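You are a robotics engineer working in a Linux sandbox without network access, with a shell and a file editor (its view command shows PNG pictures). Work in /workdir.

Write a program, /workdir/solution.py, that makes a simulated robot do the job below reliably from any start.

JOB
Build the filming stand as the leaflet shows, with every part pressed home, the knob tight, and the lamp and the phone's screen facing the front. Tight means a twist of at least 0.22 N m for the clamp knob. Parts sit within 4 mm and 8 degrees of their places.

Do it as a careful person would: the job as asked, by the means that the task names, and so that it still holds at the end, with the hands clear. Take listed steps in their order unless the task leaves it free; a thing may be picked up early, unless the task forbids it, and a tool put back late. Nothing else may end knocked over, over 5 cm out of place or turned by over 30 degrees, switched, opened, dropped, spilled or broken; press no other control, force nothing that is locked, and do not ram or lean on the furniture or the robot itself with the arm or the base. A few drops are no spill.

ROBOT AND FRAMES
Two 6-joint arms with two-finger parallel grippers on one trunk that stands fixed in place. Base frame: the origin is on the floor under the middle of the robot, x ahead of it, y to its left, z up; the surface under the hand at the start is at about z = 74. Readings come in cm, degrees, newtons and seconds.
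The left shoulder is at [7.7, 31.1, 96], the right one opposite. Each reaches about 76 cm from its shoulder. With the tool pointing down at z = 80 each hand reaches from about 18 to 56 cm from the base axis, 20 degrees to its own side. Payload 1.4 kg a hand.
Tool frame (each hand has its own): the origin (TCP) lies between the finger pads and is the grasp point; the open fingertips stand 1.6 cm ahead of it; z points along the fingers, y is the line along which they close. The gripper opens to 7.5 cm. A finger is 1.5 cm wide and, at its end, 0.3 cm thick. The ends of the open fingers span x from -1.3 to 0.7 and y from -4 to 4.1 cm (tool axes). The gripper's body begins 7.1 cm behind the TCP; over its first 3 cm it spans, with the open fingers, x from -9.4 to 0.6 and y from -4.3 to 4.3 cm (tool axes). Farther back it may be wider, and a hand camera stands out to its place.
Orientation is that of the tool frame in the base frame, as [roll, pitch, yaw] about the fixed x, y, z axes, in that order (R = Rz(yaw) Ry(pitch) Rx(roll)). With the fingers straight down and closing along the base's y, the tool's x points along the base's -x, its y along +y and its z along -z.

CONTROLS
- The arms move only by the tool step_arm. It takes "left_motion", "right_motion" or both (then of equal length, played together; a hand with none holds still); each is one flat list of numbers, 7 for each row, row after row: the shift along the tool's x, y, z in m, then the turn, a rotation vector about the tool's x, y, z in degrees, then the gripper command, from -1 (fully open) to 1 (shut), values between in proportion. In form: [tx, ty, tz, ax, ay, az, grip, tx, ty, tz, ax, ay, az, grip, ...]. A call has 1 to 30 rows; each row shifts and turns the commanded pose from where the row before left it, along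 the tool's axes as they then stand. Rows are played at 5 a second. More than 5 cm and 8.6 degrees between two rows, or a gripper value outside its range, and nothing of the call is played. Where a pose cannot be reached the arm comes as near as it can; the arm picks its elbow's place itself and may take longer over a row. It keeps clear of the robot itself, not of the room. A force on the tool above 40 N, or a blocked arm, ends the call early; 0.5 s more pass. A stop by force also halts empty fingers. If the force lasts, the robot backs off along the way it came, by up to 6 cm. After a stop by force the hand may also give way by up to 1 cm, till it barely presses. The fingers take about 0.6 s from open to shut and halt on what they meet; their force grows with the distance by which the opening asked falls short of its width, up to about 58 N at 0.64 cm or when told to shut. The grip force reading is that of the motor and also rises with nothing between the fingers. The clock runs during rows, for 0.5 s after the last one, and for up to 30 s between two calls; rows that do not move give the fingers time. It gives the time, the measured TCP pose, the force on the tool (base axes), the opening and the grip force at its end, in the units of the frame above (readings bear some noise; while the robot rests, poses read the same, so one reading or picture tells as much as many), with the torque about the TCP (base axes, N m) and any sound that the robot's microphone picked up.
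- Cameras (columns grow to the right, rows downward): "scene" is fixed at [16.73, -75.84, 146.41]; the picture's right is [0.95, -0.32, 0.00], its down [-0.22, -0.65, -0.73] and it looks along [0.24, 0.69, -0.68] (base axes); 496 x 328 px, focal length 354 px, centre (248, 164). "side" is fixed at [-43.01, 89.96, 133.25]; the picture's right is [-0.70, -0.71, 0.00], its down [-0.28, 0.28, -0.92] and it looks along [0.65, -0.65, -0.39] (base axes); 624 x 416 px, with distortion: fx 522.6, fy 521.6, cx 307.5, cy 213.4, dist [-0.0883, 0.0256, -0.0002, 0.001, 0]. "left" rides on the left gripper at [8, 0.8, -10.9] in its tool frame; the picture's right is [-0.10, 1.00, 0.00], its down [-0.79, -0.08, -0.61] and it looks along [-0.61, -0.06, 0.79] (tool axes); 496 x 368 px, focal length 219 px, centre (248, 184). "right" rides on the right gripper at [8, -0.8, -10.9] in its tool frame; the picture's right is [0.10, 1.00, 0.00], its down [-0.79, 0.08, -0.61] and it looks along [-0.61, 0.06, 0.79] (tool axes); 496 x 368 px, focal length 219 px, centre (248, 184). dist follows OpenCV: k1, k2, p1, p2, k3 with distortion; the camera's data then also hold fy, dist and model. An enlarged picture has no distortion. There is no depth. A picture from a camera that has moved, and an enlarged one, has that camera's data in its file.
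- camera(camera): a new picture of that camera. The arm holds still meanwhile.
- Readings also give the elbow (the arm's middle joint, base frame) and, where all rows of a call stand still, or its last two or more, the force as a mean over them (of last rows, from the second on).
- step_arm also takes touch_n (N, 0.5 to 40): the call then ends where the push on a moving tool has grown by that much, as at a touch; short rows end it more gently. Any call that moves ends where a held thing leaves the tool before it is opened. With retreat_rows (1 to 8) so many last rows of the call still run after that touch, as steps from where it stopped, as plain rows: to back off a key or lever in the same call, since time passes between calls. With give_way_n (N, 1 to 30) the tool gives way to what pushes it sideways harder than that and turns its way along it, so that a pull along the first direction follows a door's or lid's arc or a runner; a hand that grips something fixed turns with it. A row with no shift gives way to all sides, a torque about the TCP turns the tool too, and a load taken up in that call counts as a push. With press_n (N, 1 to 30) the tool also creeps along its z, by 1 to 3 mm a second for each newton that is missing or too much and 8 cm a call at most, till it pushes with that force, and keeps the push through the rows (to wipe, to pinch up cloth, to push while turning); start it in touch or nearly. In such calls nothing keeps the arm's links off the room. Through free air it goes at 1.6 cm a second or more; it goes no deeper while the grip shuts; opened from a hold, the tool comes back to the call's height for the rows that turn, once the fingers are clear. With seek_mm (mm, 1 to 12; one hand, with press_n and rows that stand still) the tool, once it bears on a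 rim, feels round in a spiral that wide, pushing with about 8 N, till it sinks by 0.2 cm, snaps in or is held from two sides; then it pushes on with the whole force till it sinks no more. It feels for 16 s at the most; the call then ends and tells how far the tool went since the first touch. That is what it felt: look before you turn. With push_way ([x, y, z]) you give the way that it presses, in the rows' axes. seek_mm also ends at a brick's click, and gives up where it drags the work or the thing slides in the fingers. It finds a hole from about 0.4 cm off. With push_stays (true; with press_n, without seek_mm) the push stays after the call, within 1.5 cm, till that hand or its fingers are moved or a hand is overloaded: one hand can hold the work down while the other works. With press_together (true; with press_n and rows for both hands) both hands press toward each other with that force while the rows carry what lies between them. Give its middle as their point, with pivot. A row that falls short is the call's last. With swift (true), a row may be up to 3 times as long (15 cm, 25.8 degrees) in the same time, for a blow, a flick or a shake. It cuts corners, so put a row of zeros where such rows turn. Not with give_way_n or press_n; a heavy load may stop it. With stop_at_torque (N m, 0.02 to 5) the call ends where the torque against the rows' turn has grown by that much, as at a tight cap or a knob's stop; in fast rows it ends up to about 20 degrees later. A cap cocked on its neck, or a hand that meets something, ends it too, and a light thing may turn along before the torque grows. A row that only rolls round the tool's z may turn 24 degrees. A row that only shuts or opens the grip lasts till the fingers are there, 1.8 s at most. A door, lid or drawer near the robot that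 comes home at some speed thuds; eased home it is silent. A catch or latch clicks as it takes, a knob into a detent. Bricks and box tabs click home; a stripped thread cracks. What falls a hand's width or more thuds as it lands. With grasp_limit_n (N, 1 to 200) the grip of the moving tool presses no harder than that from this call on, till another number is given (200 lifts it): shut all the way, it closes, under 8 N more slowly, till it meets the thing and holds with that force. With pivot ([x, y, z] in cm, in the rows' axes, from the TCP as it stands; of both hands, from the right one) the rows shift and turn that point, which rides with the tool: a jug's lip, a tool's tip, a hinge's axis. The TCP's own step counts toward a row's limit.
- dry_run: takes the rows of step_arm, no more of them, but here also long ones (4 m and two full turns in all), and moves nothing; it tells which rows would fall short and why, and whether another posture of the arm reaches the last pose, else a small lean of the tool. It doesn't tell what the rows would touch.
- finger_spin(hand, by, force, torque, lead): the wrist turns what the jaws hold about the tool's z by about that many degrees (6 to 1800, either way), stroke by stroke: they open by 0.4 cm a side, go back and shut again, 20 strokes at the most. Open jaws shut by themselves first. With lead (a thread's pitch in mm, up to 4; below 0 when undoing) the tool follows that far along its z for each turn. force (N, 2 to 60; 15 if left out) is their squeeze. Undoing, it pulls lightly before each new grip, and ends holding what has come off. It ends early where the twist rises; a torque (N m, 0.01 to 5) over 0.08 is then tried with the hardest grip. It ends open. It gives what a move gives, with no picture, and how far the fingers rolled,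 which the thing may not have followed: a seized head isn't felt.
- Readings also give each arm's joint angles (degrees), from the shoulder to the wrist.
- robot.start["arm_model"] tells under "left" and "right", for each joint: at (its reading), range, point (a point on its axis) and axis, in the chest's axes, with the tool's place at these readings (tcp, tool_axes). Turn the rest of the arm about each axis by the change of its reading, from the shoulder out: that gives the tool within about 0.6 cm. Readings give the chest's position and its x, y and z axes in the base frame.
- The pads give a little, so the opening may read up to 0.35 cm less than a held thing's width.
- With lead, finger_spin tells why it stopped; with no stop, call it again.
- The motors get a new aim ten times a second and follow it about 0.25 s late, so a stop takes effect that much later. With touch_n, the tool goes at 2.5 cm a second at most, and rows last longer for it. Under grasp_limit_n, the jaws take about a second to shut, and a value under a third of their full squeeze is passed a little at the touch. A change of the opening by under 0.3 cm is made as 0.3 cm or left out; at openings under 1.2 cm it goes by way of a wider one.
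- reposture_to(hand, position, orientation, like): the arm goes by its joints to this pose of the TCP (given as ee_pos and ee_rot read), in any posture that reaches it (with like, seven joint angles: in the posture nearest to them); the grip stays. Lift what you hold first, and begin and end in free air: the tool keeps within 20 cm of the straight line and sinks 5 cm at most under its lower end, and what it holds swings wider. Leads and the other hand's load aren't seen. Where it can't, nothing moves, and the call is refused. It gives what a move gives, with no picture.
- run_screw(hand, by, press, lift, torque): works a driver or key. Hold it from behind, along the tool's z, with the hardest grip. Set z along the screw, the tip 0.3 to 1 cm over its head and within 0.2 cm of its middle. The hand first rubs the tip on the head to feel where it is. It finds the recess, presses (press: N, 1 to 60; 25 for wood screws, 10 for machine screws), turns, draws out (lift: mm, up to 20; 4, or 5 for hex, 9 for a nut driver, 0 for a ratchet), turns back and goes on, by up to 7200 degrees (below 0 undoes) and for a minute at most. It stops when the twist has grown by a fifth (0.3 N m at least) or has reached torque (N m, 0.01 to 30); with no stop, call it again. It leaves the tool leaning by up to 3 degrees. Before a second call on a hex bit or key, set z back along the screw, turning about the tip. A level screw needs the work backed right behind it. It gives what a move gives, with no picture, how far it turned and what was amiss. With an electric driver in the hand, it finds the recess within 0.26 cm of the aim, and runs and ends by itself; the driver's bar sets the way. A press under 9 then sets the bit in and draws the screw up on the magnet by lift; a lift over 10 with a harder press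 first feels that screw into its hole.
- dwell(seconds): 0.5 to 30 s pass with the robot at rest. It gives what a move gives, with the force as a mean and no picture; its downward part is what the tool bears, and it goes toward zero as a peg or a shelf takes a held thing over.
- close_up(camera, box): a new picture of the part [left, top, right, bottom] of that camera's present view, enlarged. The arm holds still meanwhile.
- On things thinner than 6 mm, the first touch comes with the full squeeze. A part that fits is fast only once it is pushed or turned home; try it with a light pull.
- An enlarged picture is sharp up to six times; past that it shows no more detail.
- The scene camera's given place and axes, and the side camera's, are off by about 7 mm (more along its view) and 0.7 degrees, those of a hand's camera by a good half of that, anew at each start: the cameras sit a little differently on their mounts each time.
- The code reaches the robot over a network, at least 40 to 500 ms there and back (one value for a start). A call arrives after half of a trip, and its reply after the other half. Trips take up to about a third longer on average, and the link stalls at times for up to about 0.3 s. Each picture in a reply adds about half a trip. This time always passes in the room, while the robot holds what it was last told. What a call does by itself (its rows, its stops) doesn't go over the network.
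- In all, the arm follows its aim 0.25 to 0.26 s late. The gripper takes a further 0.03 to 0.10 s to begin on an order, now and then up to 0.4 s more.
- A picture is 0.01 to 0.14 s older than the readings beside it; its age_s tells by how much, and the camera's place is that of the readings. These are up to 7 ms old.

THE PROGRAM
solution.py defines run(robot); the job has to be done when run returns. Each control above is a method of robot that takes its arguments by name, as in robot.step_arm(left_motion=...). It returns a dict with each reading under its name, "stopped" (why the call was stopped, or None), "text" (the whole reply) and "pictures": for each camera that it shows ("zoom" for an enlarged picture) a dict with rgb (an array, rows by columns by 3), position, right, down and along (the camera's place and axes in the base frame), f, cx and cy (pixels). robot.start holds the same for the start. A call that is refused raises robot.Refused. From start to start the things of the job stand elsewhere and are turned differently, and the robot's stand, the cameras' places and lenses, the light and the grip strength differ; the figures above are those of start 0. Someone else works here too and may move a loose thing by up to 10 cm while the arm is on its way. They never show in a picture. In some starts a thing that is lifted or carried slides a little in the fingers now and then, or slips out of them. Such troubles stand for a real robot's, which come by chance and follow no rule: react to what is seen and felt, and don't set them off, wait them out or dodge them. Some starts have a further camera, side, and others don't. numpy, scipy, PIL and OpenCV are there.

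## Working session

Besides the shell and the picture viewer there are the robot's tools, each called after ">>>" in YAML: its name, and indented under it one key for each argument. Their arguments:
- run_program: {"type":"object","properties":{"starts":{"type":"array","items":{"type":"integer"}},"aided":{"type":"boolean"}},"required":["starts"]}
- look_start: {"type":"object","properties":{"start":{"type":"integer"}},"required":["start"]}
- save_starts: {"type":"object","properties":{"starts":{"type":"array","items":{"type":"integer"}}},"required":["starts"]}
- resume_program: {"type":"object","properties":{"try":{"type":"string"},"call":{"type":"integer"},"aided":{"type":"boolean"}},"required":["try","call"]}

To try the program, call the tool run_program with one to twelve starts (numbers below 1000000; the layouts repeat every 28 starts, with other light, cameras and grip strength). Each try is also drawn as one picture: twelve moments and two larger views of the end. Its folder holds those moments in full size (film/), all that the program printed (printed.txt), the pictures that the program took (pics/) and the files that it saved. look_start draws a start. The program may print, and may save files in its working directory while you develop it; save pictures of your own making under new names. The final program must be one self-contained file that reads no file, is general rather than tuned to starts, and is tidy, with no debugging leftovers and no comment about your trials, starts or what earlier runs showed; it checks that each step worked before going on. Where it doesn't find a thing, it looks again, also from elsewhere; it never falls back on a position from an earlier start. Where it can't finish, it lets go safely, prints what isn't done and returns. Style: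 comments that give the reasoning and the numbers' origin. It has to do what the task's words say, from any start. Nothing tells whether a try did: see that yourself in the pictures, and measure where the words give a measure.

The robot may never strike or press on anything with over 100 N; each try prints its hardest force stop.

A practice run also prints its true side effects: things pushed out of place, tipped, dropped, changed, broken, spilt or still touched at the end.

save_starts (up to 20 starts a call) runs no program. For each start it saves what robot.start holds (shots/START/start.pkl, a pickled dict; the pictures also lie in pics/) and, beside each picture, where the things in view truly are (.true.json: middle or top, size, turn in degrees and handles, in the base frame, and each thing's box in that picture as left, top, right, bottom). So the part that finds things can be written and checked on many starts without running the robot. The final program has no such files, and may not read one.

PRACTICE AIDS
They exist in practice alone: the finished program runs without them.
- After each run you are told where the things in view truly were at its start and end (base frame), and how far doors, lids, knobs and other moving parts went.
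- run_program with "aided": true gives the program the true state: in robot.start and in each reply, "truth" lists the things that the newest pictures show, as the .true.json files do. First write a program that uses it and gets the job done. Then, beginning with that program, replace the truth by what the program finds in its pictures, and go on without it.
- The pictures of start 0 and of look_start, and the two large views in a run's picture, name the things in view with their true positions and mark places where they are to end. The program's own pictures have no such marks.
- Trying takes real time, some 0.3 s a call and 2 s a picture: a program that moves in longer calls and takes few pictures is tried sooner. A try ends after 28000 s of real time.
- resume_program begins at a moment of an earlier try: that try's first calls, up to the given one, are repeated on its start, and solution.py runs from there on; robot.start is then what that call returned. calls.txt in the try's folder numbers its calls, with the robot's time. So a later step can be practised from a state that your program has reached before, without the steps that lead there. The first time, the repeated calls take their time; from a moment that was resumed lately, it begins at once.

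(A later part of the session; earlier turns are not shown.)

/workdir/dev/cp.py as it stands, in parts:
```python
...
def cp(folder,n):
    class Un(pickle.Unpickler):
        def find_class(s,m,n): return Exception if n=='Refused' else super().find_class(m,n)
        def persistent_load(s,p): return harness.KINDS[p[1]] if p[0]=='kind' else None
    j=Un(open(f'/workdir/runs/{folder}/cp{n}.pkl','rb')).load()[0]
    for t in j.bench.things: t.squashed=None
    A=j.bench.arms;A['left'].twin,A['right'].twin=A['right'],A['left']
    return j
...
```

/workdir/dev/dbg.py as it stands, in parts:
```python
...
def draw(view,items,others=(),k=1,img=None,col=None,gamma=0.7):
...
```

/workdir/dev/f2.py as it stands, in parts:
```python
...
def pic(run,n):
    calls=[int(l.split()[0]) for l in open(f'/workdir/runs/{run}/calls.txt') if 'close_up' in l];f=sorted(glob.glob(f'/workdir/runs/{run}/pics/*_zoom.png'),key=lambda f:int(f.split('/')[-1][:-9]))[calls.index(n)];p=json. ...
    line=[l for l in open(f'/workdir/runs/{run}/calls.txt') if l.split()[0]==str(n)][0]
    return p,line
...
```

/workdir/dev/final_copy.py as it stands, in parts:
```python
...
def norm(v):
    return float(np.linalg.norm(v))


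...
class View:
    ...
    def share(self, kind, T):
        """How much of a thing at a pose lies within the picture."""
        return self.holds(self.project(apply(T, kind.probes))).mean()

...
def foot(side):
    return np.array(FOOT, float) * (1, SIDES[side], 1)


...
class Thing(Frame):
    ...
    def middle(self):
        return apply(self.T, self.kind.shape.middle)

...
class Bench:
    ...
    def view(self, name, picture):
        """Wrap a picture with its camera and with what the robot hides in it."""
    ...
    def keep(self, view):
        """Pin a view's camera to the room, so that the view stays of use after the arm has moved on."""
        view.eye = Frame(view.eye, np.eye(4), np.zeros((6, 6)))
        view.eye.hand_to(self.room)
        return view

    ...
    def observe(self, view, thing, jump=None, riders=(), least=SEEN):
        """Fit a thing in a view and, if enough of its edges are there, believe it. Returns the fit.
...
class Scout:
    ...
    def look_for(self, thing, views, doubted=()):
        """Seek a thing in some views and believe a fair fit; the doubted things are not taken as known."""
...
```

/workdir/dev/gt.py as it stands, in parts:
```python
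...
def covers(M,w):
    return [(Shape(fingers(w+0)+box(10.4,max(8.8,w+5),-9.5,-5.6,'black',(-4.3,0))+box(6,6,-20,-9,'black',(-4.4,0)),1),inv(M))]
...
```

```bash
cd /workdir; sed -n 60,189p src/d_parts.py; cat dev/f2.py; cat dev/cp.py
```

```text
    return box(wide, deep, 0, 2.2, "wood") + [box(w, d, 2.2, 2.21, "hole", (x, y))[0] for x, y, w, d in holes]


PEG = box(1.19, 1.19, 0, 1.4, "black", radius=0.05)
SOCKET, FRAME = (0, 2.5), (6.8, -3.4)

BASE = Kind("base", box(20, 14, 0, 1.2, "dark", radius=0.2) + walls((3.78, 3.78), (2.1, 2.1), 1.2, 3.4, "dark", SOCKET)
            + walls((3.8, 5.6), (3.2, 5.0), 1.2, 1.79, "dark", FRAME) + box(6.05, 1.82, 1.2, 1.22, "white", (-5.49, -5.4)),
            box(20, 14, 0, 1.2, "dark") + box(3.8, 3.8, 1.2, 3.4, "dark", SOCKET) + box(3.8, 5.6, 1.2, 1.8, "dark", FRAME),
            grips=both_ways((*SOCKET, 2.4), 3.8), mass=1.4)
REMOTE = Kind("shutter remote", box(3.0, 4.8, 0, 1.56, "white", radius=0.28) + lathe([(0.91, 1.56), (0.91, 1.6)], "red"),
              box(3.0, 4.8, 0, 1.6, "white"), turns=2, rests=[-Z, X, Z], steady=2,
              grips=[((0, 0, 1.55), X, 3.0, 0), ((0, 0, 1.55), Y, 4.8, 0.5), ((0, 0, 1.1), X, 3.0, 0.5)])
COLUMN = Kind("column", box(1.95, 1.95, 0, 2.2, "metal") + box(3.17, 3.17, 2.2, 2.56, "metal")
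              + box(1.95, 1.95, 2.56, 13.78, "metal") + lathe([(0.4, 13.78), (0.4, 15.6)], "metal", sides=12),
              box(1.96, 1.96, 0, 15.6, "metal") + box(3.2, 3.2, 2.2, 2.6, "metal"),
              turns=4, rests=[(1, 0, 0.054), -Z], mass=0.15,
              grips=[g for z, cost in ((1.1, 1.5), (4, 0.8), (6, 0.3), (8, 0), (10, 0.2), (12.4, 0.6))
                     for g in both_ways((0, 0, z), 2.0, cost)])
SLEEVE = Kind("sleeve", walls((3.17, 3.17), (2.11, 2.11), 0, 1.8, "black"), box(3.2, 3.2, 0, 1.8, "black"),
              turns=4, rests=[-Z, X], grips=both_ways((0, 0, 1.2), 3.2))
SHORT_ARM, LONG_ARM = stand_arm("short arm", 7.5, "red"), stand_arm("long arm", 11.5, "blue")
MEDIUM_ARM = stand_arm("medium arm", 8.0, "yellow")
KNOB = Kind("clamp knob", lathe([(1.81, 0), (1.81, 1.79), (1.61, 1.99)], "black")
            + lathe([(0.45, -0.01), (0.45, 0)], "hole", sides=12),
            lathe([(1.87, 0), (1.87, 2.0)], "black", sides=12), turns=24, rests=[-Z, X, Z], steady=2, grips=all_round(1.2, 3.6))
CRADLE = Kind("cradle", PEG + box(15.6, 1.78, 1.4, 1.73, "light") + walls((15.6, 1.78), (15.0, 1.01), 1.73, 3.39, "light"),
              PEG + box(15.6, 1.8, 1.4, 3.4, "light"), turns=2, rests=[Y, Z], mass=0.05,
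              grips=[((x, 0, 2.6), Y, 1.8, (x / 4) ** 2) for x in (0, -2.5, 2.5, -5, 5, -6.8, 6.8)]
              + [((x, 0, 2.4), Z, 2.0, (x / 4) ** 2) for x in (-2.6, 2.6, -3.8, 3.8, -5.5, 5.5)] + [((0, 0, 0.25), X, 1.2, 4)])
LAMP = Kind("lamp", PEG + box(2.18, 2.18, 1.4, 2.0, "black", radius=0.08) + box(6.4, 1.94, 2.0, 6.6, "black", radius=0.3)
            + box(5.8, 0.04, 2.28, 6.29, "led", (0, -0.99)),
            PEG + box(2.2, 2.2, 1.4, 2.0, "black") + box(6.4, 2.0, 2.0, 6.6, "black"),
            rests=[(0, 1, 0.02), (0, -1, 0.02), X, -X, Z], steady=2, mass=0.08,
            grips=[((0, 0, 4.6), Y, 2.0, 0), ((0, 0, 5.5), Y, 2.0, 0.2), ((0, 0, 4.3), X, 6.4, 0.6), ((0, 0, 5.2), X, 6.4, 0.7),
                   ((0, 0, 3.2), X, 6.4, 0.7), ((2.2, 0, 4.3), Z, 4.6, 1.2), ((-2.2, 0, 4.3), Z, 4.6, 1.2), ((0, 0, 1.7), X, 2.2, 1.5)])
MICROPHONE = Kind("microphone", PEG + box(2.2, 2.2, 1.4, 2.59, "black", radius=0.08)
                  + lathe([(0.8, 2.59), (0.8, 5.95), (0.65, 6.1)], "metal"),
                  PEG + box(2.2, 2.2, 1.4, 2.6, "black") + lathe([(0.85, 2.6), (0.85, 6.1)], "metal", sides=8),
                  turns=4, rests=[(1, 0, 0.088)],
                  grips=both_ways((0, 0, 2.3), 2.2) + both_ways((0, 0, 1.9), 2.2, 0.3) + both_ways((0, 0, 4.0), 1.6, 0.4)
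                  + both_ways((0, 0, 5.1), 1.6, 0.6) + [((0, 0, 3.05), Z, 6.1, 4)])
PHONE = Kind("phone", box(14.8, 0.88, 0, 7.1, "purple", radius=0.35) + box(14.2, 0.02, 0.22, 6.88, "black", (0, -0.45))
             + box(14.2, 0.02, 0.1, 7.0, "purple", (0, 0.45)),
             box(14.8, 0.9, 0, 7.1, "purple"), rests=[Y, -Y], steady=0, mass=0.19,
             grips=[((x, 0, z), Y, 0.9, (x / 2.5) ** 2 + 0.2 * (z < 5)) for x in (0, -2, 2, -4, 4) for z in (5.4, 4.0)]
             + [((x, y, 3.55), Z, 7.1, 8) for x in (-2.5, 2.5) for y in (-0.5, 0.5)])
WINDSCREEN = Kind("windscreen", lathe([(1.48, 0), (1.645, 0.6), (1.645, 2.8), (1.31, 3.59), (0.59, 4.0)], "orange"),
                  lathe([(1.62, 0), (1.62, 3.2), (1.0, 4.0)], "orange", sides=12), turns=24, rests=[X, -Z], steady=2,
                  grips=all_round(1.3, 3.1) + all_round(2.5, 3.1) + [((0, 0, 2.0), Z, 3.9, 4)], mass=0.005, soft=True)
PHONE_BLOCK = Kind("phone block", holed(7, 18, [(-2, 0, 1.06, 15.2), (1.8, 0, 1.36, 1.36)]), box(7, 18, 0, 2.2, "wood"))
# The phone hides much of its block, so at first the two are sought as one.
PHONE_IN_BLOCK = Kind("phone in its block", PHONE_BLOCK.shape.solids + box(0.88, 14.8, 2.2, 7.55, "phone", (-2, 0), 0.35))
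PARTS_BLOCK = Kind("parts block", holed(11, 19, [(-3, 7, 2.16, 2.16), (3, 0, 1.36, 1.36), (-3, -6, 1.36, 1.36)]),
                   box(11, 19, 0, 2.2, "wood"))
LEAFLET = Kind("leaflet", box(42, 0.1, 0, 29.7, "white"), box(44, 2, -1, 30.7, "white"), rests=[(0, 0.5, -0.866)])
WORK_BOARD = Kind("work board", box(84, 35, 0, 0.6, "mat"), turns=2)


# --------------------------------------------------------------------------------------
# The hand, in the tool frame, from the description and from pictures of it.
# --------------------------------------------------------------------------------------
def finger(side, opening, tip=1.33, grow=0.0):
    """Two wedges; the tips close a little ahead of the roots."""
    rings = [[(x, side * y, z) for x, y in ((front + grow, inner), (back - grow, inner),
                                             (front + grow, opening / 2 + thick + grow),
                                             (back - grow, opening / 2 + 0.8 * thick + grow))]
             for z, front, back, thick in ((tip, 0.62, -0.5, 0.29), (-1.2, 0.6, -2.9, 0.76), (-5.6, 0.8, -6.6, 2.39))
             for inner in [opening / 2 - 0.035 + 0.05 * (1.33 - z) - grow / 2]]
    return [Solid(rings[0] + rings[1], "black"), Solid(rings[1] + rings[2], "black")]


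PALM = (box(10.2, 8.8, -9.5, -7.1, "black", (-4.4, 0)) + lathe([(3.2, -19), (3.2, -9.5)], "black", (-4.4, 0), 8)
        + box(9.6, 2.4, -13.0, -11.6, "black", (3.3, 0)) + box(3.6, 4.6, -14.2, -10.4, "black", (9.3, 0)))


@functools.lru_cache(None)
def hand_outline(opening, camera):
    """What the hand hides; its own camera is left out when that camera is the one that looks."""
    roots = box(9.3, opening + 4.9, -7.1, -5.6, "black", (-3.85, 0))
    return Shape(finger(1, opening, 1.42, 0.09) + finger(-1, opening, 1.42, 0.09) + roots + PALM[:4 if camera else 2], None)


def hand_probes():
    """Small balls (x, y, z, radius, side) that cover the shut hand; side says which way a ball goes on opening."""
    tip, wedge = finger(1, 0, 1.5, 0.04)
    root = box(9.3, 2.2, -7.1, -5.6, "black", (-3.85, 1.3))
    rows = [np.c_[points * (1, side, 1), np.full(len(points), radius), np.full(len(points), side)]
            for solids, spacing, radius in (([tip], 0.7, 0.0), ([wedge] + root, 1.6, 0.3))
            for points in [surface(solids, spacing)[0]] for side in (1, -1)]
    palm = surface([Solid(s.corners - 0.3 * np.sign(s.corners - s.corners.mean(0)), "black") for s in PALM], 1.6)[0]
    return np.vstack(rows + [np.c_[palm, np.full(len(palm), 0.6), np.zeros(len(palm))]])


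HAND = hand_probes()


def hand_points(opening):
    """The middles of these balls at one opening, or at each of many."""
    return HAND[:, :3] + np.multiply.outer(np.asarray(opening) / 2, np.outer(HAND[:, 4], Y))


# Larger balls (link, centre, radius) for the whole arm; link 6 is the tool.
ARM_BALLS = ([(1, (0, 0, z), 5.0) for z in (2, 9, 16, 24)] + [(2, (-5.5, 0, z), 4.8) for z in (3, 10, 17, 24)]
             + [(3, (0, 0, 6), 4.8), (3, (-4, 0, 7), 4.0)]
             + [(6, centre, radius) for centre, radius in (((-4.4, 0, -15), 4.0), ((-6, 0, -7), 6.0), ((-2, 0, -7), 6.0),
                                                           ((-1, 0, -1.5), 4.2), ((3, 0, -12.3), 2.0), ((9.3, 0, -12.3), 2.8))])
BALL_RADII = np.array([radius for _, _, radius in ARM_BALLS])
UPPER_BALLS, LINK_BALLS = (sum(link < last for link, _, _ in ARM_BALLS) for last in (2, 6))
FINGER_BALL = LINK_BALLS + 3


def arm_balls(frames):
    return np.stack([frames[..., link, :3, :3] @ np.array(centre, float) + frames[..., link, :3, 3]
                     for link, centre, _ in ARM_BALLS], -2)


def ball_gaps(ours, theirs):
    """The gap between each ball of one arm and each of another."""
    return np.linalg.norm(ours[..., :, None, :] - theirs[..., None, :, :], axis=-1) - BALL_RADII[:, None] - BALL_RADII


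def trunk(margin):
    """The beam, the shoulders and the pole, as near as dry_run lets a hand come, with a further margin round the beam."""
    return Shape(box(32.8 + 2 * margin, 87 + 2 * margin, 79.3 - margin, 85.9 + margin, "black") + box(12, 12, 85, 170, "black")
                 + [lathe([(6.2, 85), (6.2, 100)], "black", foot(side)[:2], 12)[0] for side in SIDES], None)


# The robot keeps its hands off its beam by the readings, which may be more than a centimetre out.
TRUNK, KEEP_OFF = trunk(0), trunk(1.3)
from cp import *
import re,glob,json
def pic(run,n):
    calls=[int(l.split()[0]) for l in open(f'/workdir/runs/{run}/calls.txt') if 'close_up' in l];f=sorted(glob.glob(f'/workdir/runs/{run}/pics/*_zoom.png'),key=lambda f:int(f.split('/')[-1][:-9]))[calls.index(n)];p=json.load(open(f[:-3]+'json'));p['rgb']=cv2.imread(f)[...,::-1].copy()
    line=[l for l in open(f'/workdir/runs/{run}/calls.txt') if l.split()[0]==str(n)][0]
    return p,line
def lamp_views(run):
    L=open(f'runs/{run}/log.txt').read()
    m=re.search(r'\[(\d+) t=\d+ cpu=\d+\] STEP lamp',L);n=int(m.group(1))
    g=int(re.search(r'\[(\d+) t=\d+ cpu=\d+\] GRASP',L[m.end():]).group(1))
    calls=[int(l.split()[0]) for l in open(f'/workdir/runs/{run}/calls.txt') if 'close_up' in l]
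    return n,[c for c in calls if n<c<=g]
if __name__=='__main__':
  for run in sys.argv[1:]:
    run=glob.glob(f'runs/05[79]_start{run}')[0].split('/')[1]
    n,calls=lamp_views(run);j=cp(run,n);b=j.bench;lamp=b.all(LAMP)[0];views=[]
    for c in calls[:3]:
        p,line=pic(run,c)
        side=min(SIDES,key=lambda s:abs(p['position'][1]-(30 if s=='left' else -30))) if 'left' not in line and 'right' not in line else 'left' if 'left' in line else 'right'
        v=b.view(side,p);v.balls=[];v.covers=v.covers[list(b.arms).index(side):][:1];b.keep(v)
        if v.share(LAMP,lamp.T)<.5 or v.f<330: continue
        views.append(v);b.observe(v,lamp,NUDGE,least=.5);res=j.scout.look_for(lamp,views)
    s=Search(b,views);T=lamp.T
    pts=np.array([(x,1.0,z) for x in np.linspace(-2.2,2.2,15) for z in np.linspace(3,5.6,9)])
    print(run,'facing %.2f'%s.facing(LAMP,T),'score %.2f'%res.score,res.clear)
    for clue in s.clues:
        for side in (1,-1):
            P=apply(T,pts*(1,side,1));sq=side*T[:3,1]@unit(clue.view.camera[:3,3]-P.mean(0))
            if sq>.15:
                h=clue.hsv[clue.at(clue.view.project(P))].astype(float)
                print('   side',side,'sq %.2f'%sq,'s',np.percentile(h[:,1]/250,(10,50,90)).round(2),'v',np.percentile(h[:,2]/80,(10,50,90)).round(2),'hue',np.percentile(h[:,0]*1.5,(25,75)),'amber %.2f'%likeness(h,COLOURS['amber']).mean())
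# load a checkpoint offline: j=cp('044_start68',901)
from aid import *
import harness
def cp(folder,n):
    class Un(pickle.Unpickler):
        def find_class(s,m,n): return Exception if n=='Refused' else super().find_class(m,n)
        def persistent_load(s,p): return harness.KINDS[p[1]] if p[0]=='kind' else None
    j=Un(open(f'/workdir/runs/{folder}/cp{n}.pkl','rb')).load()[0]
    for t in j.bench.things: t.squashed=None
    A=j.bench.arms;A['left'].twin,A['right'].twin=A['right'],A['left']
    return j
def goal_of(j,step): 
    return next(g for i,(k,g) in enumerate(k_job.leaflet(j.base,j.placed)) if i==step)
```

```bash
cd /workdir; sed -n 268,304p src/k_job.py; sed -n 1,58p src/d_parts.py; sed -n 95,197p src/b_vision.py
```

```text
    def hover(self, plan, gap, slack, aside=(0, 0), tries=6):
        """Hold the load's lower end a gap over its mate's mouth, to within some slack."""
        T = shift(*aside) @ plan.tool_at(plan.goal.depth + gap)
        if abs(plan.offset[2] - plan.goal.depth - gap) > 0.3:
            plan.arm.line(T, 0.2)
        plan.arm.settle(T, plan.mouth, spread(slack, slack, 3 * slack, *[16 * slack] * 3), tries)

    def look_across(self, plan):
        """Have the free hand see the load and its mate from the side, if it can get there."""
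        arm, middle = plan.arm, plan.T[:3, 3] + plan.goal.depth * Z
        eye = arm.eye.T[:3, 3] - middle
        try:
            self.bench.go_look(middle, 22, middle + np.array([eye, eye * (-1, -1, 1), Z]), arm)
        except Trouble as trouble:
            return print(f"Leaving out a view: {trouble}.")
        self.look_at_stand(arm, np.vstack([plan.goal.parent.corners, arm.load.corners]), 2, camera=arm.twin.side)

    def line_up(self, plan, across):
        """Bring the load just over its mate's mouth, and see from all sides how the two stand."""
        arm = plan.arm
        self.hover(plan, 0.8, 0.15)
        self.look_at_stand(arm, np.vstack([plan.goal.parent.corners, arm.load.corners]))
        if across:
            self.look_across(plan)
        self.hover(plan, 0.4, 0.1)
        for camera in self.bench.eyes.keys() - SIDES:
            self.look_at_stand(arm, plan.mouth[None], 6, camera=camera)
        self.look_at_stand(arm, plan.mouth + np.outer((2.5, -1.5), Z), 3)

    def tap(self, plan, aside):
        """Lower the load lightly a little aside of the mouth's middle; returns where it starts and where it ends."""
        self.hover(plan, 0.3, 0.05, aside, 3)
        start = plan.offset[:2]
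        plan.arm.line(shift(*aside) @ plan.tool_at(plan.goal.depth - 0.75), 0.1, force=-Z)
        return np.array([start, plan.offset[:2]])

from c_kinematics import *

# --------------------------------------------------------------------------------------
# The kit. Sizes are measured from enlarged pictures, to about 0.2 mm. Each thing's frame has
# its origin in the middle of its underside, z up as it sits in the stand, the front at -y.
# --------------------------------------------------------------------------------------
TABLE, BOARD = 74.0, 74.6  # heights of the table top and of the work board on it
PAD = 0.7                  # the middle of a grip lies this far ahead of the TCP, 0.8 cm from the fingertips


class Kind:
    """A sort of thing: its look, a plainer body for clearance, and how it can rest and be held.

    turns: its symmetry about z. rests: the directions of its own that can point down, of which
    the first few (steady) are safe to put it down on. grips: (middle, closing axis, width, cost).
    """

    def __init__(self, name, solids, body=None, turns=1, rests=(-Z,), steady=1, grips=(), mass=0.03, soft=False):
        self.name, self.turns, self.grips, self.mass, self.soft = name, turns, grips, mass, soft
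        size = np.ptp(np.vstack([s.corners for s in solids]), axis=0).max()
        self.shape, self.body = Shape(solids, 0.12 if size < 30 else 0.5), Shape(body or solids, None)
        self.symmetries = np.array([turn(Z, 360 * k / turns) for k in range(turns)])
        self.rests = [self.resting(down) for down in rests]
        self.steady = self.rests[:steady]

    def resting(self, down):
        """Its pose on the plane z = 0 with this direction of its own pointing down."""
        R = swing(unit(np.array(down, float)), -Z)
        return shift(*-apply(R, self.shape.middle)[:2], -apply(R, self.shape.corners)[:, 2].min()) @ R

    def probes(self):
        return surface(self.body.solids, max(0.6, self.body.reach / 9))[0]

    def skin(self):
        return surface(self.body.solids, 0.4)[0]


def both_ways(middle, width, cost=0.0):
    return [(middle, X, width, cost), (middle, Y, width, cost)]


def all_round(height, width):
    return [((0, 0, height), turn(Z, angle)[:3, 0], width, 0.0) for angle in range(0, 180, 15)]


def stand_arm(name, length, colour):
    bar = box(length - 2.89, 1.76, 0, 1.57, colour, ((length + 0.51) / 2, 0))
    return Kind(name, walls((3.39, 3.39), (2.11, 2.11), 0, 2, colour) + bar
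                + walls((2.38, 2.38), (1.29, 1.29), 0, 1.99, colour, (length, 0)),
                box(3.4, 3.4, 0, 2, colour) + bar + box(2.4, 2.4, 0, 2, colour, (length, 0)),
                rests=[-Z, Z, (0.5 / length, 1, 0), (0.5 / length, -1, 0)], steady=4,
                grips=[((0, 0, 1.25), Y, 3.4, 0), ((3.9, 0, 1.15), Y, 1.76, 1.5), ((3.9, 0, 0.8), Z, 1.57, 3),
                       ((length, 0, 1.25), Y, 2.4, 4)])


def holed(wide, deep, holes):
        size = np.sqrt((slope ** 2).mean(2))
        left, mid, right = size[:, :-2], size[:, 1:-1], size[:, 2:]
        # An edge counts in full when it stands well above the grain and above 6 % of the brightness.
        floor = 2.5 * np.percentile(size, 35) + 0.06 * colours[:, 2:-2].mean(2)
        strength = mid ** 2 / (mid ** 2 + floor ** 2) * ((mid > left) & (mid >= right))
        # Sharpening puts a faint fringe beside every strong edge.
        strength *= np.minimum(1, (mid / (0.5 * cv2.dilate(size, np.ones((1, 7), np.uint8))[:, 1:-1] + 1e-6)) ** 2)
        strength *= self.view.holds(line[:, 2:-2], 1)
        # A black part's silhouette is seldom brighter than what lies behind it.
        strength *= np.where(slope[:, 1:-1].sum(2) * brighter[:, None] < 0, 0.4, 1)
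        place = steps[2:-2] + pitch * 0.5 * (left - right) / np.minimum(left - 2 * mid + right, -1e-6)
        best = np.argsort(-strength, axis=1)[:, :max(self.PEAKS, int(search / 4))]
        self.strength = np.take_along_axis(strength, best, 1)
        self.offset = np.where(self.strength > 0, np.take_along_axis(place, best, 1), 1e3)

    def jacobian(self, pivot):
        """Pixels that each point moves across its edge for a twist about the pivot."""
        view = self.view
        local = apply(inv(view.camera), self.points)
        across = np.c_[self.normal, -(self.normal * local[:, :2]).sum(1) / local[:, 2]] * (view.f / local[:, 2:])
        across = across @ view.camera[:3, :3].T
        return np.c_[across, cross(self.points - pivot, across)]


def match(offset, strength, moved, sigma):
    """Weight and residual of the picture edge that best explains each point."""
    residual = offset - moved[:, None]
    weight = strength * np.exp(-0.5 * (residual / sigma[:, None]) ** 2)
    best = weight.argmax(1)[:, None]
    return np.take_along_axis(weight, best, 1)[:, 0], np.take_along_axis(residual, best, 1)[:, 0]


class Fit:
    """A fitted pose, with its covariance, the pictures' share of the information, and its support."""

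    def __init__(self, T, cov, information, support, count):
        self.T, self.cov, self.information, self.support, self.count = T, cov, information, support, count
        self.score, self.clear, self.witness = 0.0, False, None  # set by a search


RANDOM = np.random.default_rng(1)


def explore(J, offset, strength, mean, cov, blur):
    """The twist under the prior that puts most points on edges, by sampling ever closer round the best."""
    pick = RANDOM.permutation(len(J))[:260]
    J, offset, strength, blur = J[pick], offset[pick], strength[pick], blur[pick]
    root, precision = np.linalg.cholesky(cov), np.linalg.inv(cov)
    swing = np.linalg.norm(J @ root, axis=1)
    rows = np.arange(len(J))
    leaders = np.array([np.zeros(6), mean])
    for scale, count, keep in ((1.0, 700, 10), (0.4, 500, 6), (0.15, 300, 1)):
        sigma = np.maximum(0.3 * scale * swing, blur)
        cell = sigma / 1.5
        grid = np.arange(-40, 41)[None, :, None] * cell[:, None, None]
        table = (strength[:, None] * np.exp(-0.5 * ((grid - offset[:, None]) / sigma[:, None, None]) ** 2)).max(2)
        trials = leaders[np.arange(count) % len(leaders)]
        trials[len(leaders):] += scale * RANDOM.standard_normal((count - len(leaders), 6)) @ root.T
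        cells = np.clip(np.rint(trials @ J.T / cell), -40, 40).astype(int) + 40
        score = table[rows, cells].mean(1) - 0.004 * (((trials - mean) @ precision) * (trials - mean)).sum(1)
        leaders = trials[np.argsort(-score)[:keep]]
    return leaders[0]


def fit(views, items, T0, cov, others=(), start=None, rounds=3, wide=True):
    """Fit the pose of a rigid group of (shape, pose in the group) to views; prior T0 with covariance cov.

    wide: search the whole prior first; otherwise only descend from the start.
    """
    T = T0 if start is None else start
    precision = np.linalg.inv(cov)
    extent = max(norm(apply(P, s.middle)) + s.reach for s, P in items)
    doubt = math.sqrt(np.trace(cov[:3, :3])) + 0.6 * extent * math.sqrt(np.trace(cov[3:, 3:]))
    result = Fit(T, cov, np.zeros((6, 6)), 0.0, 0)
    for stage in range(rounds):
        searching = wide and stage == 0
        found = []
        for view in views:
            scale = view.f / max(min(norm(apply(T @ P, s.middle) - view.camera[:3, 3]) for s, P in items), 8)
            search = np.clip(2 * doubt * scale, 8, 90) if searching else np.clip(0.25 * scale, 6, 14)
            edges = Edges(view, [(s, T @ P) for s, P in items], others, search, 4 if scale < 15 else 6)
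            if edges.count:
                # The shapes are true to about 0.2 mm, and an edge is found to about 0.7 pixels.
                found.append((edges, np.full(edges.count, math.hypot(0.7, 0.02 * scale))))
        if sum(e.count for e, _ in found) < 8:
            return Fit(T, cov, np.zeros((6, 6)), 0.0, 0)
        J = np.vstack([e.jacobian(T[:3, 3]) for e, _ in found])
        peaks = max(e.offset.shape[1] for e, _ in found)
        offset, strength = (np.vstack([np.pad(getattr(e, name), ((0, 0), (0, peaks - e.offset.shape[1]))) for e, _ in found])
                            for name in ("offset", "strength"))
        blur = np.concatenate([b for _, b in found])
        mean = between(T, T0)
        twist = explore(J, offset, strength, mean, cov, 1.5 * blur) if searching else np.zeros(6)
        # Neighbouring points share their errors, so many points count as some 40 independent ones.
        share = min(1.0, 40 * len(found) ** 0.5 / len(J))
        for widen in (3, 3, 2, 2, 1.5, 1.5, 1.5) if stage < rounds - 1 else (2, 1.5, 1.5, 1.5, 1.5):
            weight, residual = match(offset, strength, J @ twist, widen * blur)
            weighted = J.T * (share * weight / (0.6 * blur) ** 2)
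            information = weighted @ J
            twist = twist + np.linalg.solve(information + precision, weighted @ residual + precision @ (mean - twist))
        T = nudge(T, twist)
        result = Fit(T, np.linalg.inv(information + precision), information, float(weight.mean()), len(J))
    return result
```

```bash
cd /workdir; cat dev/harness.py; cat dev/ed.py; ls runs | tail -30
```

```text
from offline import *
import traceback
LOG=open('log.txt','w')
def log(*a): print(*a,file=LOG,flush=True)
DEG=np.array([1,1,1,57.3,57.3,57.3])
Link.n=property(lambda s:s.robot.n);Link.truth=property(lambda s:s.robot.truth);Link.last=property(lambda s:s.robot.last)
class Proxy:
    def __init__(s,r): s._r=r;s.start=r.start;s.Refused=r.Refused;s.n=0;s.last=r.start;s.truth=r.start.get('truth');s.verbose=False
    def __getattr__(s,name):
        f=getattr(s._r,name)
        def call(**k):
            s.n+=1
            try: r=f(**k)
            except s.Refused as e: log('  REFUSED',name,str(e)[:300]);raise
            if r.get('truth'): s.truth=r['truth']
            if 't' in r: s.last=r
            known=('t','stopped','text','pictures','truth','chest position','chest axes')
            extra={a:b for a,b in r.items() if a not in known and not any(a.endswith(e) for e in('_ee_pos','_ee_rot','_ft_force','_ft_torque','_width','_gripper_force','_joint angles','_elbow','_mean force','stops so far',"z of",'of its own'))}
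            if r.get('stopped') or extra or s.verbose: log(f'  [{s.n} t={r.get("t")}]',name,{a:b for a,b in k.items() if 'motion' not in a},'stopped:',r.get('stopped'),extra)
            return r
        return call
Bench.add=lambda b,k,T,cov:(b.things.append(Thing(k,b.room,T,cov)),b.things[-1])[1]
def from_truth(bench,n):
    T=fulltruth(n%28);things={}
    for t in T:
        k=NAMES[t['name']];C=candidates(t)
        th=bench.add(k,C[0],spread(.1,.1,.05,.5,.5,1));th.cands=C;th.truthname=t['name']
    return bench.things
def disambiguate(bench,th,view):
    if len(th.cands)==1: return
    view.camera=view.eye.T
    others=[(t.kind.shape,t.T) for t in bench.things if t is not th and t.kind is not WORK_BOARD]
    F=[fit([view],[(th.kind.shape,np.eye(4))],C,spread(.5,.5,.3,2,2,3),others) for C in th.cands]
    i=int(np.argmax([f.support for f in F]));log('  cands',th.name,[round(f.support,2) for f in F])
    th.reset(bench.room,th.cands[i],spread(.3,.3,.1,1,1,2));bench.lay(th)
    if F[i].support>.4: th.cands=[th.cands[i]]
def truth_of(robot,th):
    c=[t for t in robot.truth or [] if NAMES.get(t['name']) is th.kind]
    if not c: return None
    t=min(c,key=lambda t:norm(t['centre']-th.middle))
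    return f"true {t['centre']} yaw {t['yaw']} tilt {t['tilt']} est-true {th.middle-t['centre']}"
COUNT=[0]
def patch():
    obs=Bench.observe
    def observe(self,view,thing,*a,**k):
        T0=thing.T;f=obs(self,view,thing,*a,**k)
        if not hasattr(view,'img'): view.img=None;COUNT[0]+=1;view.no=COUNT[0]
        if not thing.checked and thing.parent is self.room and not thing.tumbled: return f
        view.camera=view.eye.T
        view.img=draw(view,[(thing.shape,thing.T if f.support>=.35 else f.T)],[(t.kind.shape,t.T) for t in self.things if t is not thing and t.kind is not WORK_BOARD],img=view.img)
        cv2.imwrite(f'o{view.no:03d}.jpg',view.img[...,::-1])
        log(f'  o{view.no} [{self.robot.n}] {thing.name} sup {f.support:.2f} n {f.count} d {between(T0,f.T)*DEG}',truth_of(self.robot,thing) or '')
        return f
    Bench.observe=observe
    st=Arm.settle
    def settle(self,T,point,allowed,*a,**k):
        e0=lever(point-self.T[:3,3])@between(self.T,T);n=self.robot.n;r=st(self,T,point,allowed,*a,**k)
        log(f'  settle {self.robot.n-n} calls: {e0*DEG} -> {lever(point-self.T[:3,3])@between(self.T,T)*DEG}');return r
    Arm.settle=settle
import os,json,d_parts
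KINDS={k.name:k for k in vars(d_parts).values() if isinstance(k,Kind)}
def save(obj,robot,tag=''):
    class Pk(pickle.Pickler):
        def persistent_id(s,o):
            if isinstance(o,Kind): return ('kind',o.name)
            if isinstance(o,Proxy): return ('robot',0)
    for o in (obj,getattr(obj,'scout',obj)):
        for a in ('survey','move_base'): getattr(o,'__dict__',{}).pop(a,None)
    with open(f'cp{robot.n}.pkl','wb') as f: Pk(f).dump((obj,robot.n,robot.truth,robot.last,COUNT[0]))
    log('CHECKPOINT',robot.n,tag)
def resumed(robot):
    """state saved by an earlier try, if this is a resumed one"""
    if robot.start.get('t',9)<.5: return None
    def when(f,n): return float([l.split()[1] for l in open(f'/workdir/runs/{f}/calls.txt') if l.split()[0]==n][0])
    folder,n=min((l.split() for l in open('/workdir/resume.txt') if l.strip()),key=lambda a:abs(when(*a)-robot.start['t']));robot=Proxy(robot)
    class Un(pickle.Unpickler):
        def find_class(s,m,n): return robot.Refused if n=='Refused' else super().find_class(m,n)
        def persistent_load(s,p): return KINDS[p[1]] if p[0]=='kind' else robot
    obj,robot.n,robot.truth,robot.last,COUNT[0]=Un(open(f'/workdir/runs/{folder}/cp{n}.pkl','rb')).load();patch()
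    for t in obj.bench.things: t.squashed=None
    if not isinstance(obj.robot,Link):
        obj.robot=obj.bench.robot=Link(robot)
        for a in obj.bench.arms.values(): a.robot=obj.robot
    A=obj.bench.arms;A['left'].twin,A['right'].twin=A['right'],A['left']
    for a in A.values(): a.aim=None
    obj.__dict__.setdefault('knob_turns',0.)
    import i_search
    for t in obj.bench.all(PHONE):
        if obj.bench.loose(t) and not t.tumbled and obj.bench.all(PHONE_BLOCK): t.reset(obj.bench.all(PHONE_BLOCK)[0],i_search.PHONE_SLOT,i_search.SLOT_PLAY)
    return robot,obj
def sub(f,a,b):
    f=f if '/' in f else [x for x in __import__('glob').glob('/workdir/src/'+f+'_*.py')][0]
    s=open(f).read();assert s.count(a)==1,(f,a,s.count(a));open(f,'w').write(s.replace(a,b))
def span(f,a,z,b):
    """replace from a up to (not including) z"""
    f=f if '/' in f else [x for x in __import__('glob').glob('/workdir/src/'+f+'_*.py')][0]
    s=open(f).read();assert s.count(a)==1,(f,a,s.count(a));i=s.index(a);j=s.index(z,i) if z else len(s);open(f,'w').write(s[:i]+b+s[j:])
055_start139
056_start121
056_start129
056_start37
056_start45
057_start200
057_start201
057_start202
057_start203
057_start204
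057_start205
057_start206
057_start207
057_start208
057_start209
058_start208
059_start210
059_start211
059_start212
059_start213
059_start214
059_start215
060_start216
060_start217
061_start218
061_start219
061_start220
061_start221
061_start222
061_start223
```

```bash
cd /workdir; cat > dev/f5.py <<'EOF'
from f2 import *
def step_views(run,name):
    L=open(f'runs/{run}/log.txt').read()
    m=re.search(r'\[(\d+) t=\d+ cpu=\d+\] STEP '+name,L);n=int(m.group(1))
    g=int(re.search(r'\[(\d+) t=\d+ cpu=\d+\] GRASP',L[m.end():]).group(1))
    calls=[int(l.split()[0]) for l in open(f'/workdir/runs/{run}/calls.txt') if 'close_up' in l]
    return n,[c for c in calls if n<c<=g]
def mkview(b,run,c):
    p,line=pic(run,c)
    if p['position'][2]>125: return b.view('scene',p)
    side=min(SIDES,key=lambda s:abs(p['position'][1]-(30 if s=='left' else -30)))
    # the nearer eye to the other arm's park is not known: go by the lens
    side=min(SIDES,key=lambda s:norm(np.array(p['position'])[:2]-foot(s)[:2]))
    v=b.view(side,p);v.balls=[];v.covers=v.covers[list(b.arms).index(side):][:1];b.keep(v);return v
if __name__=='__main__':
  out=[]
  for run in sys.argv[1:]:
    g=glob.glob(f'runs/0[56][791]_start{run}')
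    if not g: continue
    run=g[0].split('/')[1]
    try: n,calls=step_views(run,'cradle')
    except Exception as e: print(run,'no step');continue
    j=cp(run,n);b=j.bench;th=b.all(CRADLE)[0];views=[];msg=''
    for c in calls[:3]:
        v=mkview(b,run,c)
        if v.share(CRADLE,th.T)<.5 or v.f<250: continue
        views.append(v);b.observe(v,th,NUDGE if len(views)==1 else None,least=.5);res=j.scout.look_for(th,views)
        msg+=' %.2f%s'%(res.score,'c' if res.clear else '')
        if res.score>.25 and res.clear: break
    print(run,calls[:3],msg,'up',th.T[2,:3].round(2),'mid',th.middle.round(1),'z',th.T[:3,2].round(2),flush=True)
    if views:
        v=views[0];v.camera=v.eye.T;img=draw(v,[(th.shape,th.T)],[]);img=cv2.resize(img,(400,297));cv2.putText(img,run[-3:]+msg,(5,20),0,.6,(255,255,0),2);out.append(img)
  while len(out)%4: out.append(0*out[0])
  cv2.imwrite('v/a.png',np.vstack([np.hstack(out[i:i+4]) for i in range(0,len(out),4)])[...,::-1])
EOF
time ./py dev/f5.py 200 201 202 203 204 205 206 210 211 212 213 214 215 218 219 220 222 223 2>&1 | tail -30
```

```text
057_start200 [828, 829]  0.32c up [ 0.01 -0.02  1.  ] mid [ 59.2 -13.3  77.1] z [-0.01  0.02  1.  ]
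057_start201 [760, 762, 764]  0.39 0.43 0.47 up [ 0. -1.  0.] mid [ 58.4 -43.5  75.1] z [-0.03  1.    0.  ]
057_start202 [658, 659]  0.41c up [0.   0.09 1.  ] mid [ 56.8 -12.5  77.3] z [-0.   -0.09  1.  ]
057_start203 [689]  0.37c up [ 0.01 -1.   -0.02] mid [ 20.6 -10.7  75.4] z [ 0.97 -0.23 -0.02]
057_start204 [604, 605]  0.20c up [-0.   -1.   -0.03] mid [ 42.9 -19.3  75.3] z [-0.08 -1.   -0.03]
057_start205 [680, 681]  0.33c up [-0.02 -1.   -0.  ] mid [ 69.9 -18.6  75. ] z [ 1.    0.02 -0.  ]
057_start206 [667, 669, 670]  0.42c up [ 0.01 -1.   -0.09] mid [ 54.8 -42.1  75.1] z [-0.04 -1.   -0.09]
059_start210 [687, 688]  0.42c up [0.01 0.07 1.  ] mid [ 51.8 -21.7  77.1] z [-0.01 -0.07  1.  ]
059_start211 [744, 745]  0.43 up [-0.05 -1.    0.03] mid [41.1 -6.8 76. ] z [ 0.24 -0.97  0.03]
059_start212 [744, 745]  0.41c up [0.01 0.1  1.  ] mid [ 51.6 -13.1  77.2] z [-0.01 -0.1   1.  ]
059_start213 [678, 679]  0.40c up [0.   0.09 1.  ] mid [ 55.3 -11.8  77.1] z [-0.01 -0.09  1.  ]
059_start214 [634, 635]  0.46c up [-0.   -1.   -0.03] mid [ 52.2 -21.4  75.5] z [-0.1  -0.99 -0.03]
059_start215 [725, 727, 730]  0.26 0.33 0.40c up [-0.01 -1.   -0.02] mid [ 52.3 -32.4  75.6] z [-1.   -0.04 -0.02]
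061_start218 [741, 742]  0.32c up [0.01 0.06 1.  ] mid [ 50.4 -31.4  77.5] z [-0.01 -0.06  1.  ]
061_start219 [807, 808]  0.40c up [0.01 0.03 1.  ] mid [ 52.  -14.9  77. ] z [-0.01 -0.03  1.  ]
061_start220 [615, 616]  0.46c up [-0.01 -1.   -0.08] mid [ 56.6 -26.5  75.4] z [-0.13 -0.99 -0.08]
061_start222 [776, 778, 780]  0.28 0.23 0.28c up [-0.01  0.1   1.  ] mid [ 55.9 -17.5  77.1] z [ 0.01 -0.1   1.  ]
061_start223 [756, 757]  0.39c up [0.   0.04 1.  ] mid [ 51.  -30.6  77.3] z [-0.   -0.04  1.  ]
real	0m15.645s
user	0m15.423s
sys	0m0.166s
```

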